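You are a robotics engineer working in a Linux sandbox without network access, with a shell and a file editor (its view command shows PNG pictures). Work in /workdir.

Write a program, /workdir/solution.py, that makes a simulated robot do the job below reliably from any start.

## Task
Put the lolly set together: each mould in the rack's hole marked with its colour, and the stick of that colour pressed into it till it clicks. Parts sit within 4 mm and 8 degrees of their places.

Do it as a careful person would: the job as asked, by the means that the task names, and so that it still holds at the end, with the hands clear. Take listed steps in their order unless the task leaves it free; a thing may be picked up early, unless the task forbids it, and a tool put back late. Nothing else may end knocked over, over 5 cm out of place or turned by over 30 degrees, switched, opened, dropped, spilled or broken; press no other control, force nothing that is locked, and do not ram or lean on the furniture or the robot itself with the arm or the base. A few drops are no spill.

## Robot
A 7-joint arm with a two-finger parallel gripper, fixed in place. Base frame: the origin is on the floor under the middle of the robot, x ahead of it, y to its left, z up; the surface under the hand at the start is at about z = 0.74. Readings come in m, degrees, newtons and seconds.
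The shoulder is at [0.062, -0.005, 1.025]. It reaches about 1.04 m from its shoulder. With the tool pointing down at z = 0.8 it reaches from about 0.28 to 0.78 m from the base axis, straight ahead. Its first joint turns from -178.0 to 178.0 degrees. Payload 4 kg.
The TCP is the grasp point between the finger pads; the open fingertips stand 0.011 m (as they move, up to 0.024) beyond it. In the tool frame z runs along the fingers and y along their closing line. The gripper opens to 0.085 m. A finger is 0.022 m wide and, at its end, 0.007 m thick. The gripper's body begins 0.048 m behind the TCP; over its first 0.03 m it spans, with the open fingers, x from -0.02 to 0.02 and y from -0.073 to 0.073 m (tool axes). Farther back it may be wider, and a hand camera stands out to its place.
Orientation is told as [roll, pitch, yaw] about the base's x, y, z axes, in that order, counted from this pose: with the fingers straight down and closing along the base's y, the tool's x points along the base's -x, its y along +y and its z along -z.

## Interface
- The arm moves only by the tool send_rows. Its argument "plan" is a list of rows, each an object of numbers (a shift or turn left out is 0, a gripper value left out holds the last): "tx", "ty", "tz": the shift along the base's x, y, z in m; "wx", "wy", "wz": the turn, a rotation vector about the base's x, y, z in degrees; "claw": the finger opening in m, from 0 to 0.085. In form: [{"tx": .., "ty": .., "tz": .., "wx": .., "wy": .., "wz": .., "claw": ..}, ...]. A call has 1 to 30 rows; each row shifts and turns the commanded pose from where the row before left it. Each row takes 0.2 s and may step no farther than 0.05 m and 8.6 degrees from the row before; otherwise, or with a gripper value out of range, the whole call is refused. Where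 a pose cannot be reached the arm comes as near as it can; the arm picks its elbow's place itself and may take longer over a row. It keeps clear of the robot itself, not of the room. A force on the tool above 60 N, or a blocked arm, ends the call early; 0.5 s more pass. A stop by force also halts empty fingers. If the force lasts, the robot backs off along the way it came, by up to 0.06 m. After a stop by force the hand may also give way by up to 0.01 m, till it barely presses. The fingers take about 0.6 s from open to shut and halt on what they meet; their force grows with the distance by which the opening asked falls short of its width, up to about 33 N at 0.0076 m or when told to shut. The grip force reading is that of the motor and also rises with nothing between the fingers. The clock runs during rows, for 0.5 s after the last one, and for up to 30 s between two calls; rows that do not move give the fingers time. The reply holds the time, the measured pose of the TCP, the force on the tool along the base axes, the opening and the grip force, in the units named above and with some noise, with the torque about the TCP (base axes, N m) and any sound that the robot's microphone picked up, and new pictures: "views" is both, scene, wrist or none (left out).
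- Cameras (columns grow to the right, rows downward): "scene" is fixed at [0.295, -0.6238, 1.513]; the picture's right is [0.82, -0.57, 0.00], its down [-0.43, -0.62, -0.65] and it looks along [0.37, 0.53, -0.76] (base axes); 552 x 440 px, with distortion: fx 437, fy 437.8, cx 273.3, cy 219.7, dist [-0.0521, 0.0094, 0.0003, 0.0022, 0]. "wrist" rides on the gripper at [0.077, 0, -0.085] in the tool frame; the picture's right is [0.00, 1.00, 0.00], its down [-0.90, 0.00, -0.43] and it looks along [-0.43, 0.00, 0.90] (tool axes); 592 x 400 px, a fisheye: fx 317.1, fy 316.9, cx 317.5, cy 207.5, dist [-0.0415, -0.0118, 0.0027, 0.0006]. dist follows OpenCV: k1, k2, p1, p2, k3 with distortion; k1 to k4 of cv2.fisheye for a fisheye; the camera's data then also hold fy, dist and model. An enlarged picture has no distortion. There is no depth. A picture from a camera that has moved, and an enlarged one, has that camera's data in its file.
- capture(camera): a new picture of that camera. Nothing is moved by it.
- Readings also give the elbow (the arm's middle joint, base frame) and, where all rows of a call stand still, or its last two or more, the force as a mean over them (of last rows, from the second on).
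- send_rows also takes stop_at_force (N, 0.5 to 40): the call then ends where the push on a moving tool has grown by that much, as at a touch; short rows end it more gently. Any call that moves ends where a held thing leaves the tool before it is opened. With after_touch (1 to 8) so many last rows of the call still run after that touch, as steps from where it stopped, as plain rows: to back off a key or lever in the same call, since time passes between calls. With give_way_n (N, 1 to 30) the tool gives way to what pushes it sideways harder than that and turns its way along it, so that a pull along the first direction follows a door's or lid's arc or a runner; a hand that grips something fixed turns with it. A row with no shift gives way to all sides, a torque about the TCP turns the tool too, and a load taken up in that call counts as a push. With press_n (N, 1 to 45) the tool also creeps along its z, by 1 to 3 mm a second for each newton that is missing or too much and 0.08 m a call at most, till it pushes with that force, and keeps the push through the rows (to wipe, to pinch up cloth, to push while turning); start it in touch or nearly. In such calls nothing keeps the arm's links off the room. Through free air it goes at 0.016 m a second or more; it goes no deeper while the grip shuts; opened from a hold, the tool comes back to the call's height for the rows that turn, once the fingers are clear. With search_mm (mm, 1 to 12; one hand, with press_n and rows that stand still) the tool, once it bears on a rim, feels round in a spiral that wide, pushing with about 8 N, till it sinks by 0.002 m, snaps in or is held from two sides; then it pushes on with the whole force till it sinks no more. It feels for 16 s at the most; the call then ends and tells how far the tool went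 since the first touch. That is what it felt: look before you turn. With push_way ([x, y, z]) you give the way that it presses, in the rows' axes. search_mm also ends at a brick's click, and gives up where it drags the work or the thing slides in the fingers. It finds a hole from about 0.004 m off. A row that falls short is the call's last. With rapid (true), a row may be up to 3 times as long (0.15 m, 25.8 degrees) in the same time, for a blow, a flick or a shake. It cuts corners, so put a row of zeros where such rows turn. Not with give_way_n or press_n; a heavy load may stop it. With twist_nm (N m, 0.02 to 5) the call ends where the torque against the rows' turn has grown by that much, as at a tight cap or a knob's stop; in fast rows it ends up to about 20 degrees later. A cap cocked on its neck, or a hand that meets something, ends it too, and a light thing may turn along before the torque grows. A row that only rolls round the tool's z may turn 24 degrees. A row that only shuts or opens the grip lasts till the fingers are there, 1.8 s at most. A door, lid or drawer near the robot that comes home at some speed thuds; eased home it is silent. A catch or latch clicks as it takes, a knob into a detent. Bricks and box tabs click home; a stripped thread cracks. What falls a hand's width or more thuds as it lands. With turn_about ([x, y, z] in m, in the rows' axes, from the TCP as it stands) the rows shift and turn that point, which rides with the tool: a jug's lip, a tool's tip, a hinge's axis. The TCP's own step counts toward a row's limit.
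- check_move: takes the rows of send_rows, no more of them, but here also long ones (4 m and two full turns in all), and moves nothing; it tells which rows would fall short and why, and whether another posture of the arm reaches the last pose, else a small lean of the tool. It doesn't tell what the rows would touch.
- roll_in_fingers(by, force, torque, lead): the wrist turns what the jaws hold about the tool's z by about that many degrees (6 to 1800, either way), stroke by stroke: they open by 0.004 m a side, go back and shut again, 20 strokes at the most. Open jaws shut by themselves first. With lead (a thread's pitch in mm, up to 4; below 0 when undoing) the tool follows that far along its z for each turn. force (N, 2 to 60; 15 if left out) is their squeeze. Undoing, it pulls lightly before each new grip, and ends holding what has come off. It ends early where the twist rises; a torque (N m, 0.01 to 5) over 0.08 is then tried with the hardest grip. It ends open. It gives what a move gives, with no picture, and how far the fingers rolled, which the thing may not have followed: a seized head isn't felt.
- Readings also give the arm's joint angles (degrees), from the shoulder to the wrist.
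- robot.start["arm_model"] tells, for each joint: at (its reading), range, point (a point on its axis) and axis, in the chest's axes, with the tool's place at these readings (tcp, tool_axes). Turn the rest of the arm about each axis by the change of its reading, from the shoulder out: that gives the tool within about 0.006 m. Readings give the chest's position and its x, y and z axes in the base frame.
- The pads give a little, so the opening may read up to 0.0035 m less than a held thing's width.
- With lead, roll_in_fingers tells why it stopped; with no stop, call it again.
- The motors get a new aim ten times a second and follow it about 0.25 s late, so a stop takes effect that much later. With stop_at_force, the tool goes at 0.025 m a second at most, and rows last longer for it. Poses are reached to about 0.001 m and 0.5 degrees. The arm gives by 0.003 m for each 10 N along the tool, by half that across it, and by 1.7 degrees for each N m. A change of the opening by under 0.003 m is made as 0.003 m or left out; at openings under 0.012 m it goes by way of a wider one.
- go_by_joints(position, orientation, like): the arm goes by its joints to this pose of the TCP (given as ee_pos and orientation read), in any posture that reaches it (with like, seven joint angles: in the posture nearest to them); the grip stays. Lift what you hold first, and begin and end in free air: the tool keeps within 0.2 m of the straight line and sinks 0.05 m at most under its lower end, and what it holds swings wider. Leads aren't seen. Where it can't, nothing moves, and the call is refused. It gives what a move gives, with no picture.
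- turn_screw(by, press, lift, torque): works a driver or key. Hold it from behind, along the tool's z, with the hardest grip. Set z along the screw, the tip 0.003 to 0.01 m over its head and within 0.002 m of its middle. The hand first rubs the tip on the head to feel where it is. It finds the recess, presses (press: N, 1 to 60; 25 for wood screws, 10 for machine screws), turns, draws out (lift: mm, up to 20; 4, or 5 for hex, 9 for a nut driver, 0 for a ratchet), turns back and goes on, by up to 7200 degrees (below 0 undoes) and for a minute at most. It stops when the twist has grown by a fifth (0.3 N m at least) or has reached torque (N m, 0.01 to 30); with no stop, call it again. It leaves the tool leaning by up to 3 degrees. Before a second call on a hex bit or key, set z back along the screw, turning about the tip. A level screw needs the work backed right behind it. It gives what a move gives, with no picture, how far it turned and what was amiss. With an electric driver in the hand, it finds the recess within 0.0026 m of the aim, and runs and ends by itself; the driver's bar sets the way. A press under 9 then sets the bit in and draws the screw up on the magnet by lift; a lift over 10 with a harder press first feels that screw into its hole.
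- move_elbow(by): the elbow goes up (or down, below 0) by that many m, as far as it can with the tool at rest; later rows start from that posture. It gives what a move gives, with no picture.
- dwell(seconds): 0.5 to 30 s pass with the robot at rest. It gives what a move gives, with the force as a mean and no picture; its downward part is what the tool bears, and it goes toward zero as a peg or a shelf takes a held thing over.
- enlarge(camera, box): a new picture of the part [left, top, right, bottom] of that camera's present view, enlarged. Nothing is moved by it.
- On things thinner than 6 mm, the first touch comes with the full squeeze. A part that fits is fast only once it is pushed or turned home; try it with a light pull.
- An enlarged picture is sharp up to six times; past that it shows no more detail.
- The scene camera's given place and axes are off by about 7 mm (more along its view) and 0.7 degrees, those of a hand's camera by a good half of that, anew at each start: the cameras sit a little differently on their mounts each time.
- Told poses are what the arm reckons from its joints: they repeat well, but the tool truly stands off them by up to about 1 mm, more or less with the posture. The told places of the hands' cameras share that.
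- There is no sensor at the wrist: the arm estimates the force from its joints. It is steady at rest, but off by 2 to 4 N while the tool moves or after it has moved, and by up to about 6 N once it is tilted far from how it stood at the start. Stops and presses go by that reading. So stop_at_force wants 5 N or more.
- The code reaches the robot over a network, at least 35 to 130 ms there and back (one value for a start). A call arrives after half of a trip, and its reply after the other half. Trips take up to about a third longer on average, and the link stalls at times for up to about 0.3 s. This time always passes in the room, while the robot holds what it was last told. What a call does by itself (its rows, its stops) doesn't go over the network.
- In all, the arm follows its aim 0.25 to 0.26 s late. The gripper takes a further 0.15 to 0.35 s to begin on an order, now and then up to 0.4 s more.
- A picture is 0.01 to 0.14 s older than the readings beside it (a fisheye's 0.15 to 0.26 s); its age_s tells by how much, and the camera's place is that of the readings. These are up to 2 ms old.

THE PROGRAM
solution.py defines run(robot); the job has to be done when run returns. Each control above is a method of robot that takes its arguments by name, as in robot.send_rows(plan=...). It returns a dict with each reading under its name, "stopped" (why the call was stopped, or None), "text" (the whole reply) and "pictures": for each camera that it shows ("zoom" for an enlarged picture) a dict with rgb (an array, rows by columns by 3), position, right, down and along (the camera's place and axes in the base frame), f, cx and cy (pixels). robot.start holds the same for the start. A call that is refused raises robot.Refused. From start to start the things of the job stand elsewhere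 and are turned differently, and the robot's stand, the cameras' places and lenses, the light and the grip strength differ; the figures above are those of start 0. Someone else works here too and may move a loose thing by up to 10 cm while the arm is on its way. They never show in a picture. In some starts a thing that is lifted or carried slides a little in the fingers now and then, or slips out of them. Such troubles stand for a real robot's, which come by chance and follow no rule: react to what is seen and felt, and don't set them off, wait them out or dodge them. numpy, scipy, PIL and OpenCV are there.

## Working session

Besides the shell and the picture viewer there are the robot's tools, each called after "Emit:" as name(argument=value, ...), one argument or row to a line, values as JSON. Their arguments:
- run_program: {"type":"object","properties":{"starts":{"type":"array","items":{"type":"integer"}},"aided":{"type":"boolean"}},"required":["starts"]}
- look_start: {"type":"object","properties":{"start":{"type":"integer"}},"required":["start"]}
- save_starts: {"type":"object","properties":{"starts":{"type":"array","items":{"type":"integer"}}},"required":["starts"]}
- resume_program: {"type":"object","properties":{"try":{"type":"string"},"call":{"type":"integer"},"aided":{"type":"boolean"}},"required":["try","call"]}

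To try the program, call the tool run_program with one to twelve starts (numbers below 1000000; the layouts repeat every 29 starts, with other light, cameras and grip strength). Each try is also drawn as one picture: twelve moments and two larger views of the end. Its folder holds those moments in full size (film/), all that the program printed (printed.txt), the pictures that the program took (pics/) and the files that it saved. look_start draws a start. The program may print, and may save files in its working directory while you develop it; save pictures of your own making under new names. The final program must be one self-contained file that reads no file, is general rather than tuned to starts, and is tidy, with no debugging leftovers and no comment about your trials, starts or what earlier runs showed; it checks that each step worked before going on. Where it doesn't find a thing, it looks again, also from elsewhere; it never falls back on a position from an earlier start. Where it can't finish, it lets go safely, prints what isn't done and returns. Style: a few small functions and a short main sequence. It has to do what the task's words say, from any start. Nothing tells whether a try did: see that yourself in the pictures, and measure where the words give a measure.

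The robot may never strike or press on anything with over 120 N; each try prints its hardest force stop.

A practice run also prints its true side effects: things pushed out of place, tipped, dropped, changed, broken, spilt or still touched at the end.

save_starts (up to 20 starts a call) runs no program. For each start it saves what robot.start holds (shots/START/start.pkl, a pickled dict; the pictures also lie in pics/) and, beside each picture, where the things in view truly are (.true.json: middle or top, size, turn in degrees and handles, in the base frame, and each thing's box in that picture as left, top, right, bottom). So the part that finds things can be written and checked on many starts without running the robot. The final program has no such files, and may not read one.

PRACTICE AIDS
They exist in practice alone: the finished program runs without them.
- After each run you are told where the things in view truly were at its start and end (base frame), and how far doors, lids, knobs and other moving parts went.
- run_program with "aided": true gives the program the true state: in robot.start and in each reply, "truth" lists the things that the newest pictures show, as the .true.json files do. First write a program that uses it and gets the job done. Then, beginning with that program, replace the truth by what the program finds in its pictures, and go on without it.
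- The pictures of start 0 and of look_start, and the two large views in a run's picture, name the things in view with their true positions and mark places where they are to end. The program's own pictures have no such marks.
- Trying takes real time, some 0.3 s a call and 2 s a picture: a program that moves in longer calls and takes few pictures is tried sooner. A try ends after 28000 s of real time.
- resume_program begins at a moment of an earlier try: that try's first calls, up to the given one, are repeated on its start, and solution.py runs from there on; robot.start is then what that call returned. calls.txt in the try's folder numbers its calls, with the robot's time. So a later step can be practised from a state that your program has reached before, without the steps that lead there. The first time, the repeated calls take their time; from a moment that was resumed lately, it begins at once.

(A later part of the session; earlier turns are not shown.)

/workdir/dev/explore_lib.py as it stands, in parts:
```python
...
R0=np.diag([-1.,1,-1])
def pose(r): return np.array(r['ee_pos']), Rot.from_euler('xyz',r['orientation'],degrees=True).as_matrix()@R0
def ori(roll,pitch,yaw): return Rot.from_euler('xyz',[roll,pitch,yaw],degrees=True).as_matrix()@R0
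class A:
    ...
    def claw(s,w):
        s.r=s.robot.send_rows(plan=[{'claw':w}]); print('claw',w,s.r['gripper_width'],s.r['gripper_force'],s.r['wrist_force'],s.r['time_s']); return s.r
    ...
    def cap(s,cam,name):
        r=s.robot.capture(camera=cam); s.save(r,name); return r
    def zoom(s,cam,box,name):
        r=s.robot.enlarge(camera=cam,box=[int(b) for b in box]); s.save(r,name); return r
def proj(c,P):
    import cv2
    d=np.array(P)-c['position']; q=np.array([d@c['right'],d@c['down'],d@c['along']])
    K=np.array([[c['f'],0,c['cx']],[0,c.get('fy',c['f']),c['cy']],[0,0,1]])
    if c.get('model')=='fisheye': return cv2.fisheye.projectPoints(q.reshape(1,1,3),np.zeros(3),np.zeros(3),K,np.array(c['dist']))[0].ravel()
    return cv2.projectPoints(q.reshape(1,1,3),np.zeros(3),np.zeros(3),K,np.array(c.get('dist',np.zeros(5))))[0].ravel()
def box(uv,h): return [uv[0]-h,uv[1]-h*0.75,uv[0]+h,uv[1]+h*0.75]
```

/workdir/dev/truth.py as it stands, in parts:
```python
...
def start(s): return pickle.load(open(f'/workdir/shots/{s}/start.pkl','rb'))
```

View /workdir/dev/a.png

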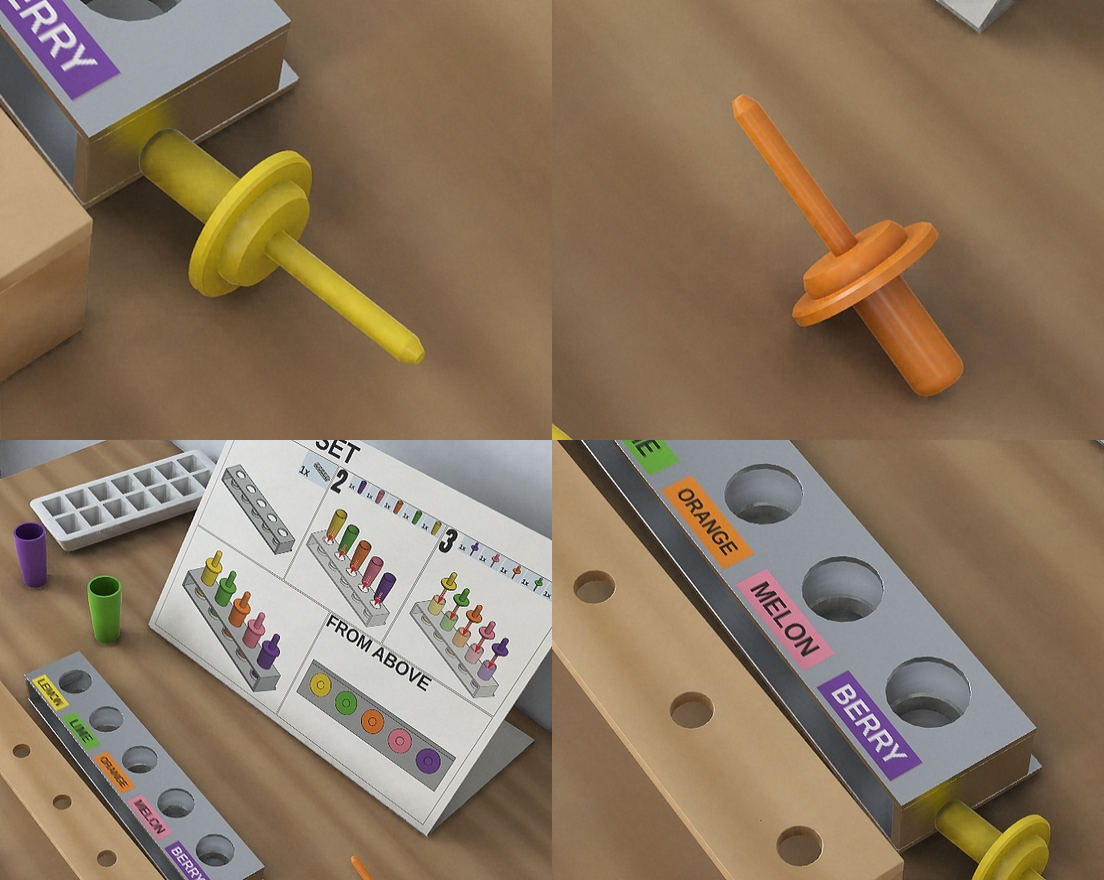

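View /workdir/dev/b.png

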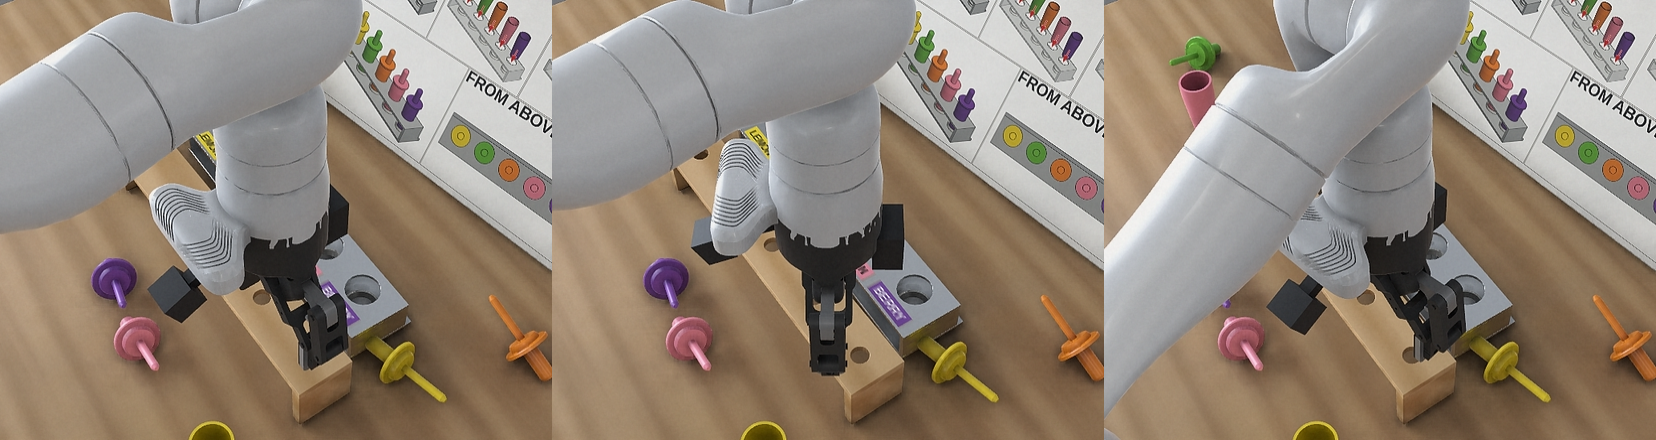

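```bash
cd /workdir; cat > dev/kin.py <<'E'
SHOULDER=np.array([0.06,0,1.0248]); UPPER,FORE,HAND=0.4208,0.3143,0.3095
LOW=np.array([-175,-126,-175,2,-175,-117,-175.]); HIGH=np.array([175,126,175,145,175,117,175.])
def rz(a): return Rot.from_rotvec(np.outer(a,[0,0,1])).as_matrix()
def ry(a): return Rot.from_rotvec(np.outer(a,[0,1,0])).as_matrix()
def postures(p,R,swivel=np.radians(np.arange(-60,61,5.))):
    W=p-HAND*R[:,2]; v=W-SHOULDER; d=np.linalg.norm(v); v=v/d
    c=(d*d-UPPER**2-FORE**2)/(2*UPPER*FORE)
    if abs(c)>=1: return np.zeros((0,7)),np.zeros(0)
    along=(d*d+UPPER**2-FORE**2)/(2*d); rad=np.sqrt(UPPER**2-along**2)
    up=np.array([0,0,1.])-v*v[2]; up/=np.linalg.norm(up); side=np.cross(v,up)
    E=along*v+rad*(np.outer(np.cos(swivel),up)+np.outer(np.sin(swivel),side))
    e=E/UPPER; f=(d*v-E)/FORE; out=[]
    for s in (1,-1):
        q1=np.arctan2(s*e[:,1],s*e[:,0]); q2=s*np.arccos(e[:,2]); A=rz(q1)@ry(q2)
        g=np.einsum('nji,nj->ni',A,f); q3=-np.arctan2(g[:,1],g[:,0]); q4=np.full(len(e),np.arccos(c))
        M=(A@rz(-q3)@ry(q4)).transpose(0,2,1)@R@np.diag([-1.,-1,1])
        for t in (1,-1):
            q5=-np.arctan2(t*M[:,1,2],t*M[:,0,2]); q6=t*np.arccos(np.clip(M[:,2,2],-1,1)); q7=-np.arctan2(t*M[:,2,1],-t*M[:,2,0])
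            out.append(np.degrees(np.c_[q1,q2,q3,q4,q5,q6,q7]))
    return np.vstack(out),np.tile(np.degrees(swivel),4)
def best(p,R,q0):
    Q,sw=postures(np.array(p),R)
    m=np.minimum(Q-LOW,HIGH-Q).min(1)
    cost=np.abs(sw)*0.5+np.maximum(25-m,0)*5+0.1*np.abs(Q-q0).max(1)+(m<0)*1e3
    return Q[np.argmin(cost)]
def go(a,p,R):
    q=best(p,R,np.array(a.r['joint angles'])); t=a.r['time_s']; q0=a.r['joint angles']
    o=Rot.from_matrix(R@R0).as_euler('xyz',degrees=True)
    a.r=a.robot.go_by_joints(position=[float(x) for x in p],orientation=[float(x) for x in o],like=[float(x) for x in q])
    print('go',np.round(p,4),np.round(o,1),'like',np.round(q,0),'->',a.r['ee_pos'],a.r['orientation'],a.r['joint angles'],a.r['stopped'],a.r['wrist_force'],round(a.r['time_s']-t,1))
def frame(z,x):
    z=np.array(z,float);z/=np.linalg.norm(z);x=np.array(x,float);x=x-z*(x@z);x/=np.linalg.norm(x);return np.c_[x,np.cross(z,x),z]
def tool(yaw,tilt=0):
    # camera side points along yaw; tilt>0 leans the fingers toward the camera side
    h=np.array([np.cos(np.radians(yaw)),np.sin(np.radians(yaw)),0]);t=np.radians(tilt)
    return frame(np.sin(t)*h-[0,0,np.cos(t)],np.cos(t)*h+[0,0,np.sin(t)])
def clipbox(b,w,h): return [max(0,b[0]),max(0,b[1]),min(w,b[2]),min(h,b[3])]
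E
cat dev/explore_lib.py dev/kin.py > solution.py; cat >> solution.py <<'E'
import time
def run(robot):
    a=A(robot); S=robot.start['pictures']['scene']
    p=np.array([0.5,-0.25,1.0]); v=S['position']-p; v/=np.linalg.norm(v)
    x=np.cross(v,[0,0,1.]); x/=np.linalg.norm(x); z=np.cross(x,v); z*= -np.sign(z[2])
    print(v,x,z)
    for k,R in enumerate([frame(z,x),frame(z,v),frame(z,-v)]):
        try: go(a,p,R)
        except robot.Refused as e: print('refused',e); continue
        print(a.r['text'])
        a.r=robot.dwell(seconds=0.5); print(a.r['ee_pos'],a.r['orientation'])
        a.zoom('scene',clipbox(box(proj(S,p-0.09*z),150),552,440),f'g{k}')
        if k==1:
            for w in [0.045,0.018,0]:
                a.claw(w); a.zoom('scene',clipbox(box(proj(S,p-0.04*z),80),552,440),f'g{k}_{w}'); a.cap('wrist',f'f{w}')
            a.claw(0.085)
    k=0
    for p,yaw,tilt in [([0.62,-0.12,0.98],0,0),([0.6,-0.12,0.98],90,0),([0.6,-0.12,0.98],-90,0),([0.62,-0.12,0.98],-150,0),([0.62,-0.34,0.9],-30,0),([0.62,-0.34,0.9],60,0),([0.62,-0.34,0.9],-120,0),([0.45,-0.34,0.9],-30,0),([0.45,-0.34,0.9],60,0),([0.45,-0.34,0.9],-120,0),([0.6,-0.12,1.05],0,45)]:
        try: go(a,p,tool(yaw,tilt))
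        except robot.Refused as e: print('refused',e); continue
        a.r=robot.dwell(seconds=0.5); print(a.r['ee_pos'],a.r['orientation'])
        r=a.cap('wrist',f'w{k}'); k+=1
        c=r['pictures']['wrist']; pp,R=pose(r); print(R.T@(c['position']-pp),R.T@c['along'],R.T@c['right'])
        a.zoom('wrist',[170,50,470,275],f'w{k-1}z')
E
```

```text
(no output)
```

Emit:
run_program(
  starts=[0],
  aided=true,
)

```text
start 0: the program crashed; ended at 42 s after 22 calls; force stops 0; side effects: none; picture: runs/005_start0/film.png
truly, at the start (base frame, m): lolly rack middle [0.63, -0.12, 0.762], turned -92.0 degrees; yellow lolly mould middle [0.414, -0.32, 0.779], turned -123.0 degrees; green lolly mould middle [0.731, 0.094, 0.779], turned -59.0 degrees; orange lolly mould middle [0.509, -0.423, 0.779], turned 30.0 degrees; pink lolly mould middle [0.529, 0.152, 0.779], turned -110.0 degrees; purple lolly mould middle [0.712, 0.234, 0.779], turned 4.0 degrees; yellow lolly stick middle [0.615, -0.341, 0.765], turned 99.0 degrees; green lolly stick middle [0.567, 0.254, 0.767], turned -39.0 degrees; orange lolly stick middle [0.73, -0.378, 0.767], turned -30.0 degrees; pink lolly stick middle [0.417, -0.17, 0.767], turned 155.0 degrees; purple lolly stick middle [0.43, -0.091, 0.767], turned 145.0 degrees
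truly, at the end (base frame, m): lolly rack middle [0.63, -0.12, 0.762], turned -92.0 degrees; yellow lolly mould middle [0.414, -0.32, 0.779], turned -123.0 degrees; green lolly mould middle [0.731, 0.094, 0.779], turned -59.0 degrees; orange lolly mould middle [0.509, -0.423, 0.779], turned 30.0 degrees; pink lolly mould middle [0.529, 0.152, 0.779], turned -110.0 degrees; purple lolly mould middle [0.712, 0.234, 0.779], turned 4.0 degrees; yellow lolly stick middle [0.615, -0.341, 0.765], turned 99.0 degrees; green lolly stick middle [0.567, 0.254, 0.767], turned -39.0 degrees; orange lolly stick middle [0.73, -0.378, 0.767], turned -30.0 degrees; pink lolly stick middle [0.417, -0.17, 0.767], turned 155.0 degrees; purple lolly stick middle [0.43, -0.091, 0.767], turned 145.0 degrees; stick drainer middle [0.534, -0.135, 0.772], turned -90.0 degrees; leaflet middle [0.901, -0.12, 0.873], turned -83.0 degrees
]
elbow: [0.334, -0.0268, 1.343]
chest position: [0.0001, -0.0001, 1.0247]
chest axes: [[1.0, -0.0001, 0.0], [0.0001, 1.0, 0.0], [0.0, 0.0, 1.0]]
[0.4998, -0.2498, 1.0] [-50.0, 0.0, -28.5]
go [ 0.5  -0.25  1.  ] [ 0.  50.3 61.3] like [  -4.   41.   -0.   76. -136.  -89.   54.] -> [0.5002, -0.2499, 1.0003] [-0.1, 50.4, 61.3] [-4.4, 41.1, -0.3, 76.3, -135.2, -89.4, 53.9] None [2.1, 0.3, 0.4] 14.2
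time_s: 18.2
ee_pos: [0.5002, -0.2499, 1.0003]
orientation: [-0.1, 50.4, 61.3]
wrist_force: [2.1, 0.3, 0.4]
wrist_torque: [0.01, 0.0, -0.45]
gripper_width: 0.0851
gripper_force: 0.0
joint angles: [-4.4, 41.1, -0.3, 76.3, -135.2, -89.4, 53.9]
elbow: [0.3349, -0.0269, 1.3419]
chest position: [0.0001, -0.0001, 1.0247]
chest axes: [[1.0, 0.0, 0.0], [0.0, 1.0, 0.0], [0.0, 0.0, 1.0]]
[0.5001, -0.2499, 1.0002] [-0.1, 50.4, 61.3]
claw 0.045 0.0451 0.0 [2.0, 0.3, 0.5] 20.7
claw 0.018 0.0185 0.0 [2.0, 0.3, 0.4] 22.1
claw 0 0.0 24.9 [2.1, 0.3, 0.4] 23.7
claw 0.085 0.0851 0.1 [2.1, 0.3, 0.4] 25.6
go [ 0.5  -0.25  1.  ] [   0.   -50.3 -118.7] like [-4. 41. -0. 76. 44. 89. 54.] -> [0.5, -0.2498, 0.9999] [0.4, -50.2, -118.9] [-3.9, 41.0, 0.8, 76.4, 44.1, 88.9, 54.2] None [0.9, 0.1, 1.0] 11.0
time_s: 36.6
ee_pos: [0.5, -0.2498, 0.9999]
orientation: [0.4, -50.2, -118.9]
wrist_force: [0.9, 0.1, 1.0]
wrist_torque: [0.03, -0.21, -0.06]
gripper_width: 0.0851
gripper_force: 0.0
joint angles: [-3.9, 41.0, 0.8, 76.4, 44.1, 88.9, 54.2]
elbow: [0.335, -0.0238, 1.3422]
chest position: [0.0001, -0.0001, 1.0247]
chest axes: [[1.0, 0.0, 0.0], [0.0, 1.0, 0.0], [0.0, 0.0, 1.0]]
[0.5, -0.2498, 1.0] [0.4, -50.2, -119.0]
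go [ 0.62 -0.12  0.98] [  0.   0. 180.] like [-12.  39.   0.  62.  -0.  79.  12.] -> [0.6202, -0.1196, 0.9804] [0.2, 0.0, 179.8] [-12.1, 39.0, -0.1, 62.5, 0.2, 78.6, 11.9] None [0.3, -0.7, 0.3] 3.2
[0.6201, -0.1197, 0.9802] [0.2, -0.1, 179.9]
Traceback (most recent call last):
  File "solution.py", line 92, in run
    c=r['pictures']['wrist']; pp,R=pose(r); print(R.T@(c['position']-pp),R.T@c['along'],R.T@c['right'])
                                   ~~~~^^^
  File "solution.py", line 4, in pose
    def pose(r): return np.array(r['ee_pos']), Rot.from_euler('xyz',r['orientation'],degrees=True).as_matrix()@R0
                                 ~^^^^^^^^^^
KeyError: 'ee_pos'
```

```bash
cd /workdir; cat $(ls -d runs/* | tail -1)/printed.txt
```

```text
[-0.30733547 -0.56039999  0.76908827] [-0.87679965  0.48085588  0.        ] [-0.36982062 -0.67433632 -0.63914258]
go [ 0.5  -0.25  1.  ] [-50.3   0.  -28.7] like [ -4.  41.  -0.  76.  44.  89. 144.] -> [0.4996, -0.2502, 0.9999] [-50.1, 0.0, -28.5] [-4.6, 40.9, -0.2, 76.4, 44.5, 89.2, 144.2] None [2.3, 1.0, -0.5] 2.9
time_s: 2.9
ee_pos: [0.4996, -0.2502, 0.9999]
orientation: [-50.1, 0.0, -28.5]
wrist_force: [2.3, 1.0, -0.5]
wrist_torque: [-0.13, 0.18, -0.26]
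gripper_width: 0.0851
gripper_force: 0.0
joint angles: [-4.6, 40.9, -0.2, 76.4, 44.5, 89.2, 144.2]
elbow: [0.334, -0.0268, 1.343]
chest position: [0.0001, -0.0001, 1.0247]
chest axes: [[1.0, -0.0001, 0.0], [0.0001, 1.0, 0.0], [0.0, 0.0, 1.0]]
[0.4998, -0.2498, 1.0] [-50.0, 0.0, -28.5]
go [ 0.5  -0.25  1.  ] [ 0.  50.3 61.3] like [  -4.   41.   -0.   76. -136.  -89.   54.] -> [0.5002, -0.2499, 1.0003] [-0.1, 50.4, 61.3] [-4.4, 41.1, -0.3, 76.3, -135.2, -89.4, 53.9] None [2.1, 0.3, 0.4] 14.2
time_s: 18.2
ee_pos: [0.5002, -0.2499, 1.0003]
orientation: [-0.1, 50.4, 61.3]
wrist_force: [2.1, 0.3, 0.4]
wrist_torque: [0.01, 0.0, -0.45]
gripper_width: 0.0851
gripper_force: 0.0
joint angles: [-4.4, 41.1, -0.3, 76.3, -135.2, -89.4, 53.9]
elbow: [0.3349, -0.0269, 1.3419]
chest position: [0.0001, -0.0001, 1.0247]
chest axes: [[1.0, 0.0, 0.0], [0.0, 1.0, 0.0], [0.0, 0.0, 1.0]]
[0.5001, -0.2499, 1.0002] [-0.1, 50.4, 61.3]
claw 0.045 0.0451 0.0 [2.0, 0.3, 0.5] 20.7
claw 0.018 0.0185 0.0 [2.0, 0.3, 0.4] 22.1
claw 0 0.0 24.9 [2.1, 0.3, 0.4] 23.7
claw 0.085 0.0851 0.1 [2.1, 0.3, 0.4] 25.6
go [ 0.5  -0.25  1.  ] [   0.   -50.3 -118.7] like [-4. 41. -0. 76. 44. 89. 54.] -> [0.5, -0.2498, 0.9999] [0.4, -50.2, -118.9] [-3.9, 41.0, 0.8, 76.4, 44.1, 88.9, 54.2] None [0.9, 0.1, 1.0] 11.0
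time_s: 36.6
ee_pos: [0.5, -0.2498, 0.9999]
orientation: [0.4, -50.2, -118.9]
wrist_force: [0.9, 0.1, 1.0]
wrist_torque: [0.03, -0.21, -0.06]
gripper_width: 0.0851
gripper_force: 0.0
joint angles: [-3.9, 41.0, 0.8, 76.4, 44.1, 88.9, 54.2]
elbow: [0.335, -0.0238, 1.3422]
chest position: [0.0001, -0.0001, 1.0247]
chest axes: [[1.0, 0.0, 0.0], [0.0, 1.0, 0.0], [0.0, 0.0, 1.0]]
[0.5, -0.2498, 1.0] [0.4, -50.2, -119.0]
go [ 0.62 -0.12  0.98] [  0.   0. 180.] like [-12.  39.   0.  62.  -0.  79.  12.] -> [0.6202, -0.1196, 0.9804] [0.2, 0.0, 179.8] [-12.1, 39.0, -0.1, 62.5, 0.2, 78.6, 11.9] None [0.3, -0.7, 0.3] 3.2
[0.6201, -0.1197, 0.9802] [0.2, -0.1, 179.9]
Traceback (most recent call last):
  File "solution.py", line 92, in run
    c=r['pictures']['wrist']; pp,R=pose(r); print(R.T@(c['position']-pp),R.T@c['along'],R.T@c['right'])
                                   ~~~~^^^
  File "solution.py", line 4, in pose
    def pose(r): return np.array(r['ee_pos']), Rot.from_euler('xyz',r['orientation'],degrees=True).as_matrix()@R0
                                 ~^^^^^^^^^^
KeyError: 'ee_pos'
```

```bash
cd /workdir; cat > dev/gview.py <<'E'
import sys; sys.path.insert(0,'dev')
from explore_lib import *
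import cv2
def grid(name,p,R,ax1,ax2,out):
    c=pickle.load(open(name,'rb'))['pictures']['zoom']
    # rectify onto plane spanned by tool axes ax1, ax2 through p
    u=np.arange(-0.13,0.13,0.0005); v=np.arange(-0.26,0.05,0.0005)
    U,V=np.meshgrid(u,v); P=p+U[...,None]*R[:,ax1]+V[...,None]*R[:,ax2]; d=P-c['position']
    z=d@c['along']; im=cv2.remap(c['rgb'],(c['cx']+c['f']*(d@c['right'])/z).astype('f'),(c['cy']+c['f']*(d@c['down'])/z).astype('f'),cv2.INTER_CUBIC)
    im=((im/255.)**0.6*255).astype('uint8')[:,:,::-1].copy()
    for x in range(-120,121,20):
        i=int((x+130)*2); cv2.line(im,(i,0),(i,im.shape[0]),(0,0,255) if x==0 else (255,200,0),1); cv2.putText(im,str(x),(i+1,10),0,0.35,(0,0,0))
    for y in range(-240,41,20):
        i=int((y+260)*2); cv2.line(im,(0,i),(im.shape[1],i),(0,0,255) if y==0 else (255,200,0),1); cv2.putText(im,str(y),(0,i-2),0,0.35,(0,0,0))
    return im
p=np.array([0.5,-0.25,1.0]); D='runs/005_start0/'
a=grid(D+'g0.pkl',p,ori(-50,0,-28.5),0,2,0); b=grid(D+'g1.pkl',p,ori(-0.1,50.4,61.3),1,2,0); c=grid(D+'g2.pkl',p,ori(0.4,-50.2,-119),1,2,0)
cv2.imwrite('dev/a.png',np.hstack([a,b,c]))
cv2.imwrite('dev/b.png',np.hstack([grid(D+f'g1_{w}.pkl',p,ori(-0.1,50.4,61.3),1,2,0)[250:] for w in [0.045,0.018,0]]))
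E
python3 dev/gview.py; sed -i 's/pp,R=pose(r)/pp,R=pose(a.r)/' solution.py; python3 - <<'E'
s=open('/workdir/solution.py').read()
i=s.index("    for k,R in enumerate([frame"); j=s.index("    k=0\n")
open('/workdir/solution.py','w').write(s[:i]+s[j:])
E
```

```text
(no output)
```

View /workdir/dev/a.png

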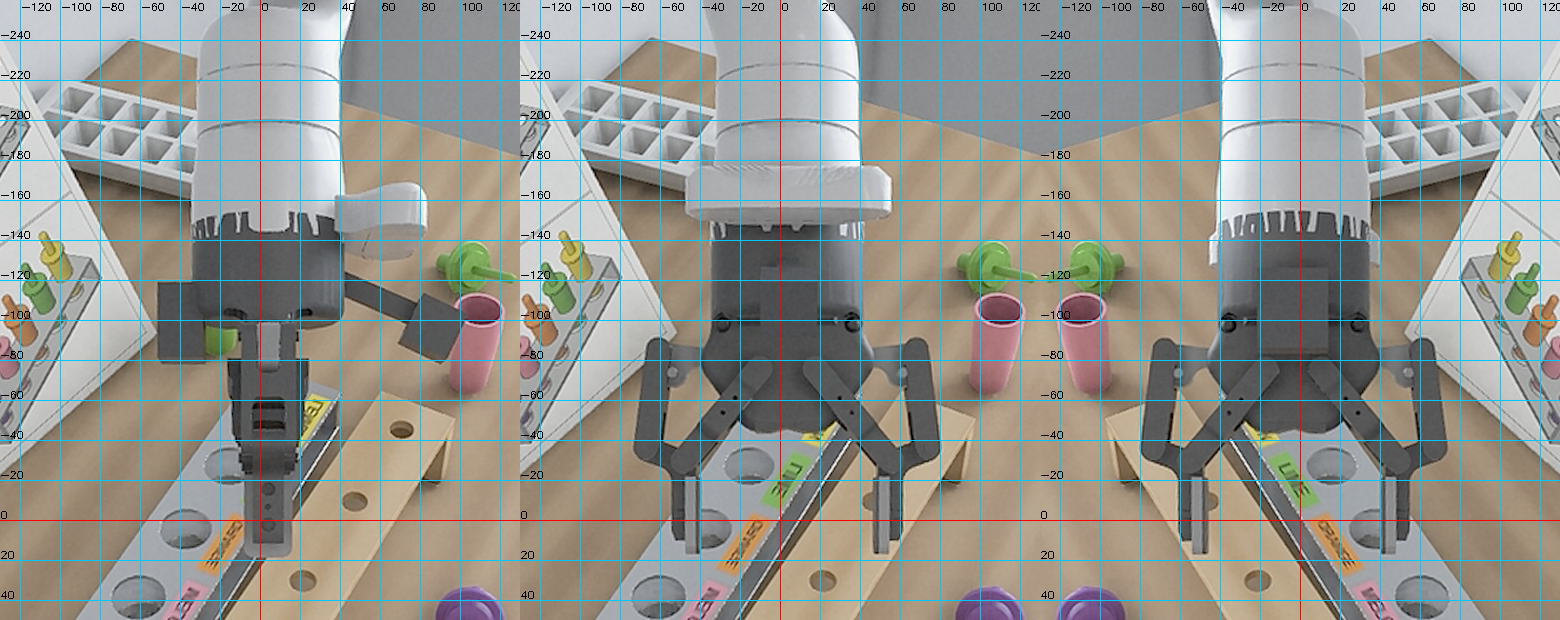

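View /workdir/dev/b.png

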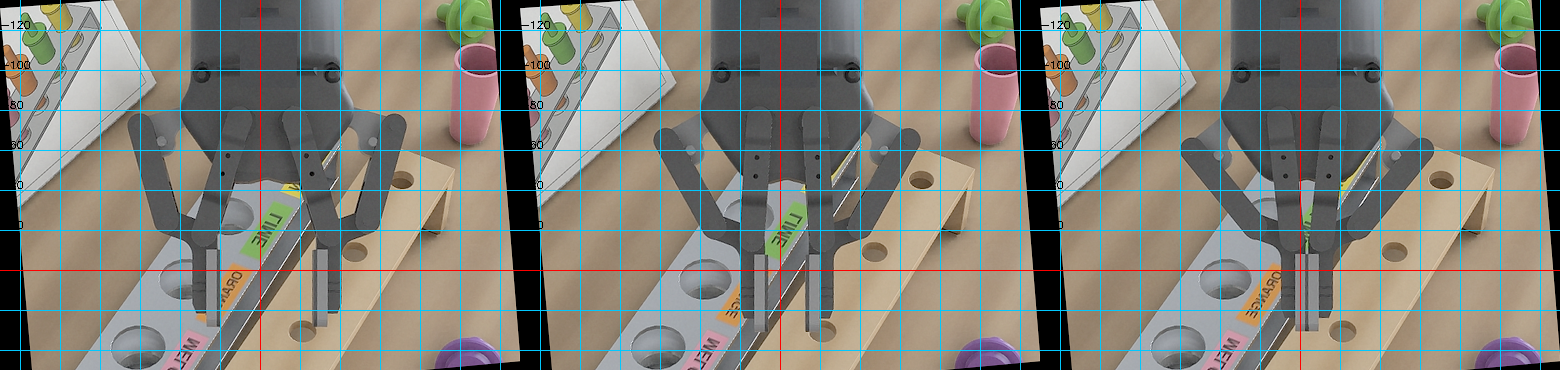

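Emit:
run_program(
  starts=[0],
  aided=true,
)

```text
start 0: the program ran to its end; ended at 92 s after 44 calls; force stops 0; side effects: none; picture: runs/006_start0/film.png
truly, at the start (base frame, m): lolly rack middle [0.63, -0.12, 0.762], turned -92.0 degrees; yellow lolly mould middle [0.414, -0.32, 0.779], turned -123.0 degrees; green lolly mould middle [0.731, 0.094, 0.779], turned -59.0 degrees; orange lolly mould middle [0.509, -0.423, 0.779], turned 30.0 degrees; pink lolly mould middle [0.529, 0.152, 0.779], turned -110.0 degrees; purple lolly mould middle [0.712, 0.234, 0.779], turned 4.0 degrees; yellow lolly stick middle [0.615, -0.341, 0.765], turned 99.0 degrees; green lolly stick middle [0.567, 0.254, 0.767], turned -39.0 degrees; orange lolly stick middle [0.73, -0.378, 0.767], turned -30.0 degrees; pink lolly stick middle [0.417, -0.17, 0.767], turned 155.0 degrees; purple lolly stick middle [0.43, -0.091, 0.767], turned 145.0 degrees
truly, at the end (base frame, m): lolly rack middle [0.63, -0.12, 0.762], turned -92.0 degrees; yellow lolly mould middle [0.414, -0.32, 0.779], turned -123.0 degrees; green lolly mould middle [0.731, 0.094, 0.779], turned -59.0 degrees; orange lolly mould middle [0.509, -0.423, 0.779], turned 30.0 degrees; pink lolly mould middle [0.529, 0.152, 0.779], turned -110.0 degrees; purple lolly mould middle [0.712, 0.234, 0.779], turned 4.0 degrees; yellow lolly stick middle [0.615, -0.341, 0.765], turned 99.0 degrees; green lolly stick middle [0.567, 0.254, 0.767], turned -39.0 degrees; orange lolly stick middle [0.73, -0.378, 0.767], turned -30.0 degrees; pink lolly stick middle [0.417, -0.17, 0.767], turned 155.0 degrees; purple lolly stick middle [0.43, -0.091, 0.767], turned 145.0 degrees; stick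 drainer middle [0.534, -0.135, 0.772], turned -90.0 degrees; leaflet middle [0.901, -0.12, 0.873], turned -83.0 degrees
, -1.5, 44.7, 1.2, 80.0, 0.7] None [-0.7, -0.2, 0.7] 8.0
[0.6198, -0.3401, 0.9001] [0.0, -0.1, 149.8]
[ 7.73750205e-02  4.38085197e-06 -8.55351751e-02] [-4.29465520e-01  7.19925916e-04  9.03050934e-01] [2.36260803e-03 1.00004283e+00 2.95876924e-04]
go [ 0.62 -0.34  0.9 ] [   0.    0. -120.] like [-31.  55.  -0.  45.  -0.  80.  91.] -> [0.62, -0.34, 0.8998] [0.2, -0.2, -120.2] [-32.0, 55.1, -2.0, 45.2, 1.8, 79.5, 90.3] None [0.8, -0.1, 0.7] 5.5
[0.62, -0.34, 0.8998] [0.2, -0.2, -120.3]
[ 0.07685988  0.0007288  -0.08536679] [-0.43018453  0.0009355   0.90281589] [2.79339594e-03 9.99992904e-01 2.80858030e-04]
go [ 0.62 -0.34  0.9 ] [ 0.  0. 60.] like [-31.  55.  -0.  45.  -0.  80. -89.] -> [0.6199, -0.3406, 0.8998] [-0.2, 0.1, 60.1] [-30.9, 55.1, 1.4, 45.2, -1.1, 79.6, -88.0] None [-0.1, 0.3, 1.7] 10.0
[0.62, -0.3406, 0.8997] [-0.2, 0.1, 60.1]
[ 0.07660409 -0.00054288 -0.08556506] [-0.42986285  0.00118538  0.90285249] [ 2.09415466e-03  1.00007033e+00 -2.87238791e-04]
go [ 0.45 -0.34  0.9 ] [  0.   0. 150.] like [-41.  36.  -0.  84.   0.  60.  11.] -> [0.4502, -0.34, 0.9007] [0.0, 0.1, 149.8] [-41.3, 35.6, -0.1, 84.4, 0.0, 59.9, 11.0] None [-0.6, -0.5, 2.2] 6.1
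[0.4502, -0.3399, 0.9004] [0.0, 0.1, 149.8]
[ 7.73635387e-02  6.88593558e-05 -8.52651051e-02] [-4.30176687e-01  3.40827361e-04  9.02750575e-01] [1.64161454e-03 9.99998936e-01 4.02865770e-04]
go [ 0.45 -0.34  0.9 ] [   0.    0. -120.] like [-41.  36.  -0.  84.   0.  60. 101.] -> [0.4496, -0.34, 0.9] [0.1, -0.1, -120.2] [-41.8, 35.6, -1.0, 84.6, 0.8, 59.7, 100.4] None [-0.4, -0.5, 0.2] 5.6
[0.4497, -0.34, 0.9] [0.1, -0.1, -120.2]
[ 0.07690658  0.00054208 -0.08563354] [-0.43075017  0.00151177  0.90245719] [ 1.68807673e-03  1.00008838e+00 -8.57468894e-04]
go [ 0.45 -0.34  0.9 ] [ 0.  0. 60.] like [-41.  36.  -0.  84.   0.  60. -79.] -> [0.4503, -0.3399, 0.9] [-0.2, -0.1, 60.1] [-41.6, 35.6, -0.5, 84.6, 0.2, 59.7, -78.9] None [-0.5, 0.5, 1.7] 10.0
[0.4502, -0.3399, 0.9] [-0.2, -0.1, 60.1]
[ 0.07683878 -0.00061828 -0.0854326 ] [-4.29838512e-01  5.61622070e-04  9.02955125e-01] [2.41663835e-03 1.00001024e+00 5.05104186e-04]
go [ 0.6  -0.12  1.05] [  0.  45. 180.] like [ -20.   11.   -0.  112.  134.  -20. -121.] -> [0.5998, -0.1204, 1.0497] [-0.4, 45.0, 179.7] [-15.1, 10.6, 6.7, 112.0, 130.6, -21.6, -118.0] None [-0.2, -1.8, -0.1] 7.7
[0.5999, -0.1204, 1.0497] [-0.4, 45.0, 179.7]
[ 7.80668556e-02  3.32091303e-05 -8.47114216e-02] [-4.30721226e-01 -6.46183469e-04  9.02484403e-01] [0.00151034 1.00001142 0.00145868]
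```

```bash
cd /workdir; cat > dev/mont.py <<'E'
import sys,cv2,numpy as np,pickle
def mont(ims,n,out,size=None):
    ims=[cv2.resize(i,size or ims[0].shape[1::-1],interpolation=cv2.INTER_AREA) for i in ims]
    while len(ims)%n: ims.append(ims[0]*0)
    cv2.imwrite(out,np.vstack([np.hstack(ims[i:i+n]) for i in range(0,len(ims),n)]))
if __name__=='__main__':
    mont([cv2.imread(f) for f in sys.argv[3:]],int(sys.argv[2]),sys.argv[1])
E
python3 -c "
import sys;sys.path.insert(0,'dev')
from mont import *
L=lambda n,c:pickle.load(open(f'runs/006_start0/{n}.pkl','rb'))['pictures'][c]['rgb'][:,:,::-1].copy()
mont([L(f'w{k}','wrist') for k in [0,1,3,4,8,10]],3,'dev/a.png')
mont([L(f'w{k}z','zoom') for k in [0,1,3,4,8,10]],3,'dev/b.png')
print(pickle.load(open(f'runs/006_start0/w0z.pkl','rb'))['text'], pickle.load(open(f'runs/006_start0/w0z.pkl','rb'))['pictures']['zoom']['rgb'].shape)
print({k:v for k,v in pickle.load(open(f'runs/006_start0/w0z.pkl','rb'))['pictures']['zoom'].items() if k!='rgb'})
print({k:v for k,v in pickle.load(open(f'runs/006_start0/w0.pkl','rb'))['pictures']['wrist'].items() if k!='rgb'})
"
```

```text
1.60 times; it has an f, cx and cy of its own (592, 592, 3)
{'position': array([ 0.6978, -0.1204,  1.0654]), 'right': array([-8.e-04, -1.e+00,  1.e-04]), 'down': array([-9.024e-01,  8.000e-04,  4.309e-01]), 'along': array([-4.309e-01,  3.000e-04, -9.024e-01]), 'f': 507.3, 'cx': 289.7, 'cy': 391.3, 'age_s': 0.206}
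{'position': array([ 0.6978, -0.1204,  1.0654]), 'right': array([-8.e-04, -1.e+00,  1.e-04]), 'down': array([-9.024e-01,  8.000e-04,  4.310e-01]), 'along': array([-4.310e-01,  3.000e-04, -9.024e-01]), 'f': 317.1, 'cx': 317.5, 'cy': 207.5, 'fy': 316.9, 'dist': array([-0.0415, -0.0118,  0.0027,  0.0006]), 'model': 'fisheye', 'age_s': 0.229}
```

View /workdir/dev/a.png

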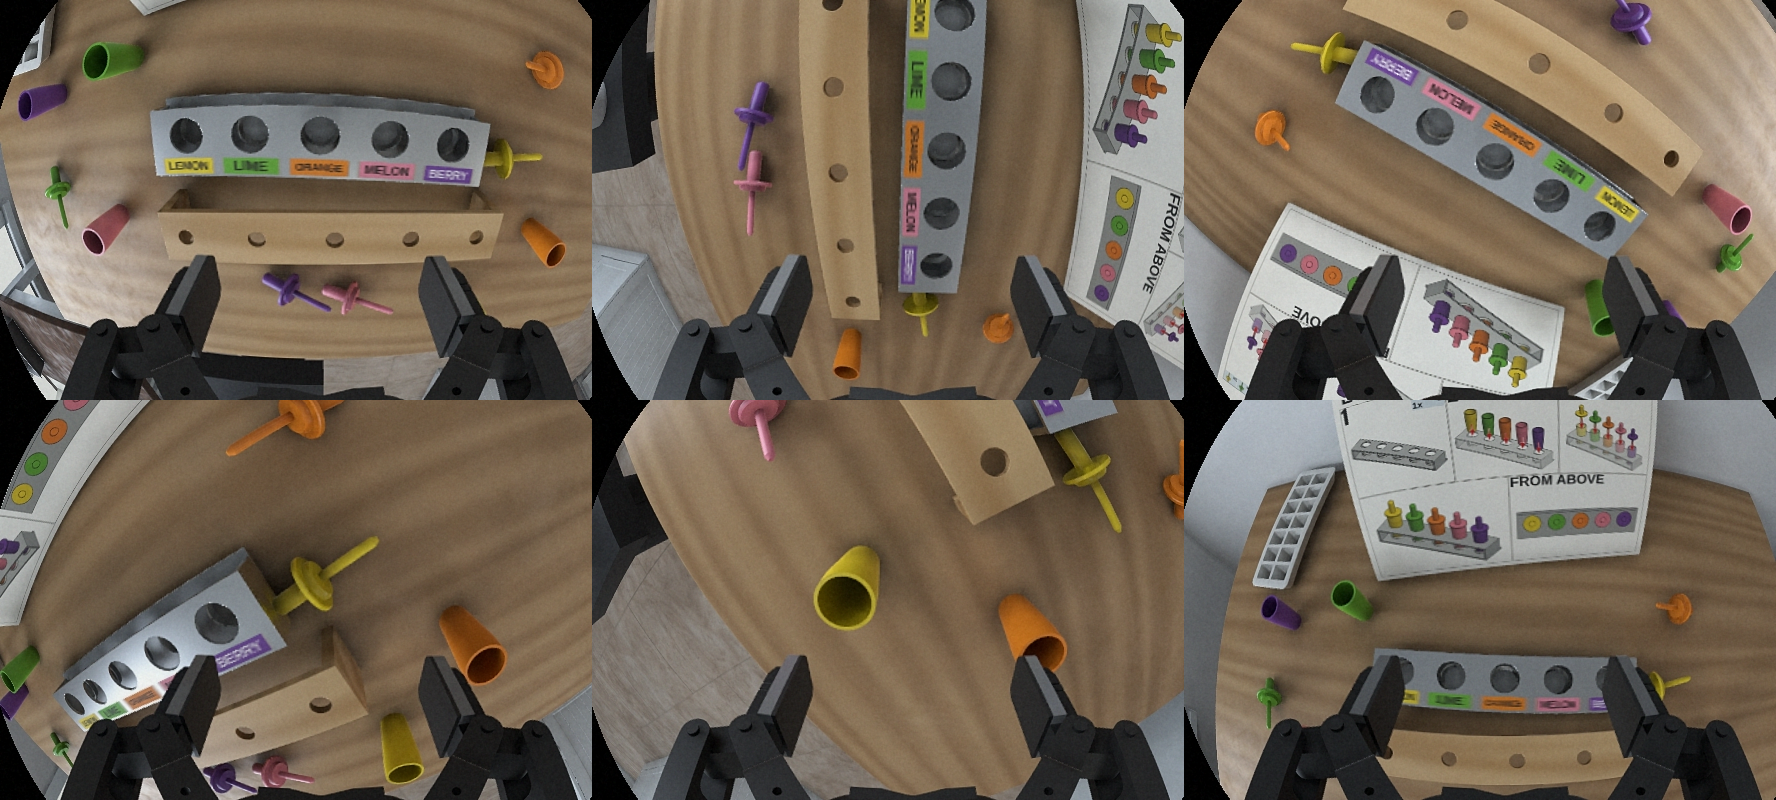

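View /workdir/dev/b.png

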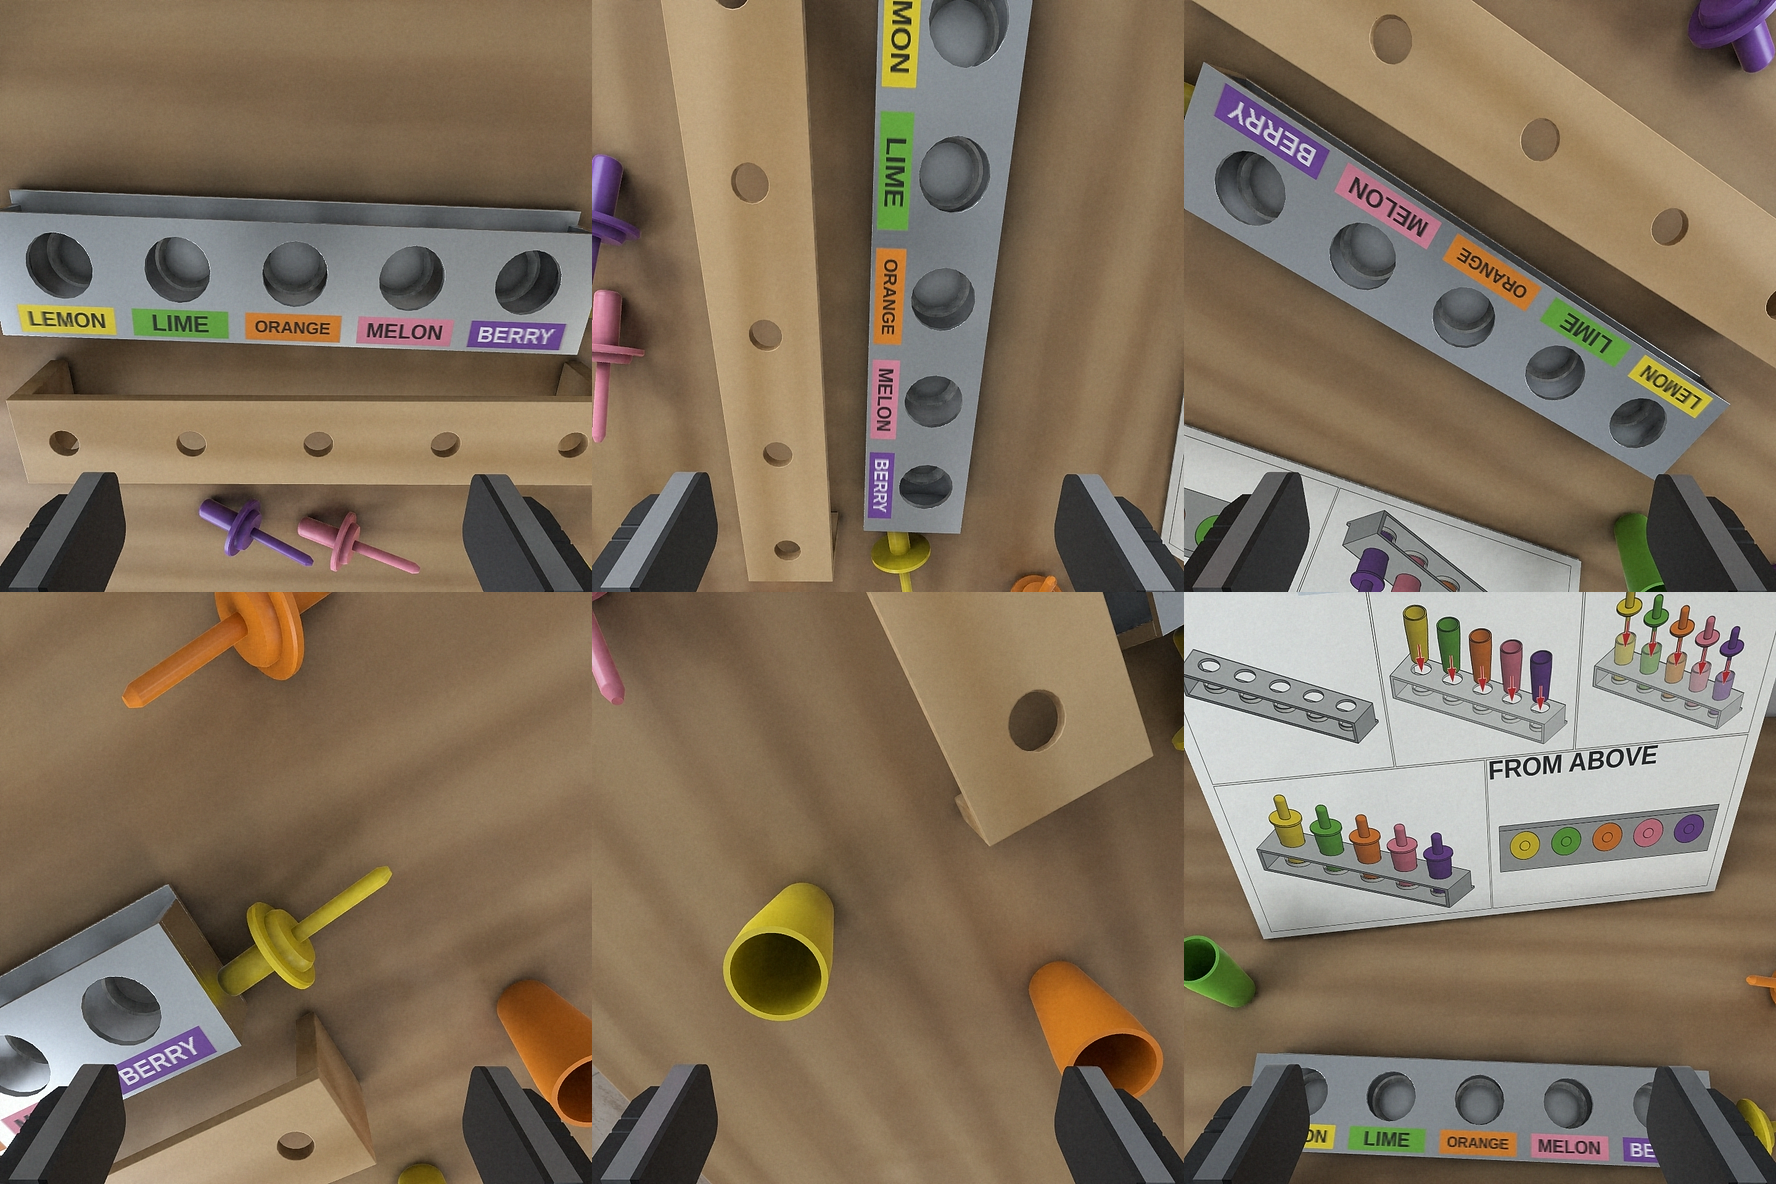

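```bash
cd /workdir; cat > dev/rect.py <<'E'
import sys; sys.path.insert(0,'dev')
from explore_lib import *
import cv2
def rect(name,cen,yaw,z,hw=0.2,hh=0.05,res=0.00025):
    c=pickle.load(open(name,'rb'))['pictures']['zoom']
    u=np.arange(-hw,hw,res); v=np.arange(hh,-hh,-res); a=np.radians(yaw)
    U,V=np.meshgrid(u,v); P=np.array([*cen,z])+U[...,None]*[np.cos(a),np.sin(a),0]+V[...,None]*[-np.sin(a),np.cos(a),0]; d=P-c['position']
    z=d@c['along']; im=cv2.remap(c['rgb'],(c['cx']+c['f']*(d@c['right'])/z).astype('f'),(c['cy']+c['f']*(d@c['down'])/z).astype('f'),cv2.INTER_CUBIC)[:,:,::-1].copy()
    for x in range(-180,181,10):
        i=int((x/1000+hw)/res); cv2.line(im,(i,0),(i,12 if x%20 else im.shape[0]),(255,200,0),1)
        if x%20==0: cv2.putText(im,str(x),(i+1,22),0,0.35,(255,255,255))
    for y in range(-40,41,10):
        i=int((hh-y/1000)/res); cv2.line(im,(0,i),(im.shape[1],i),(255,200,0),1); cv2.putText(im,str(y),(0,i-2),0,0.35,(255,255,255))
    return im
D='runs/006_start0/'
cv2.imwrite('dev/a.png',np.vstack([rect(D+'w0z.pkl',[0.63,-0.12],-92,0.784),rect(D+'w3z.pkl',[0.63,-0.12],-92,0.784),rect(D+'w0z.pkl',[0.534,-0.135],-90,0.804)]))
E
python3 dev/rect.py
```

```text
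(no output)
```

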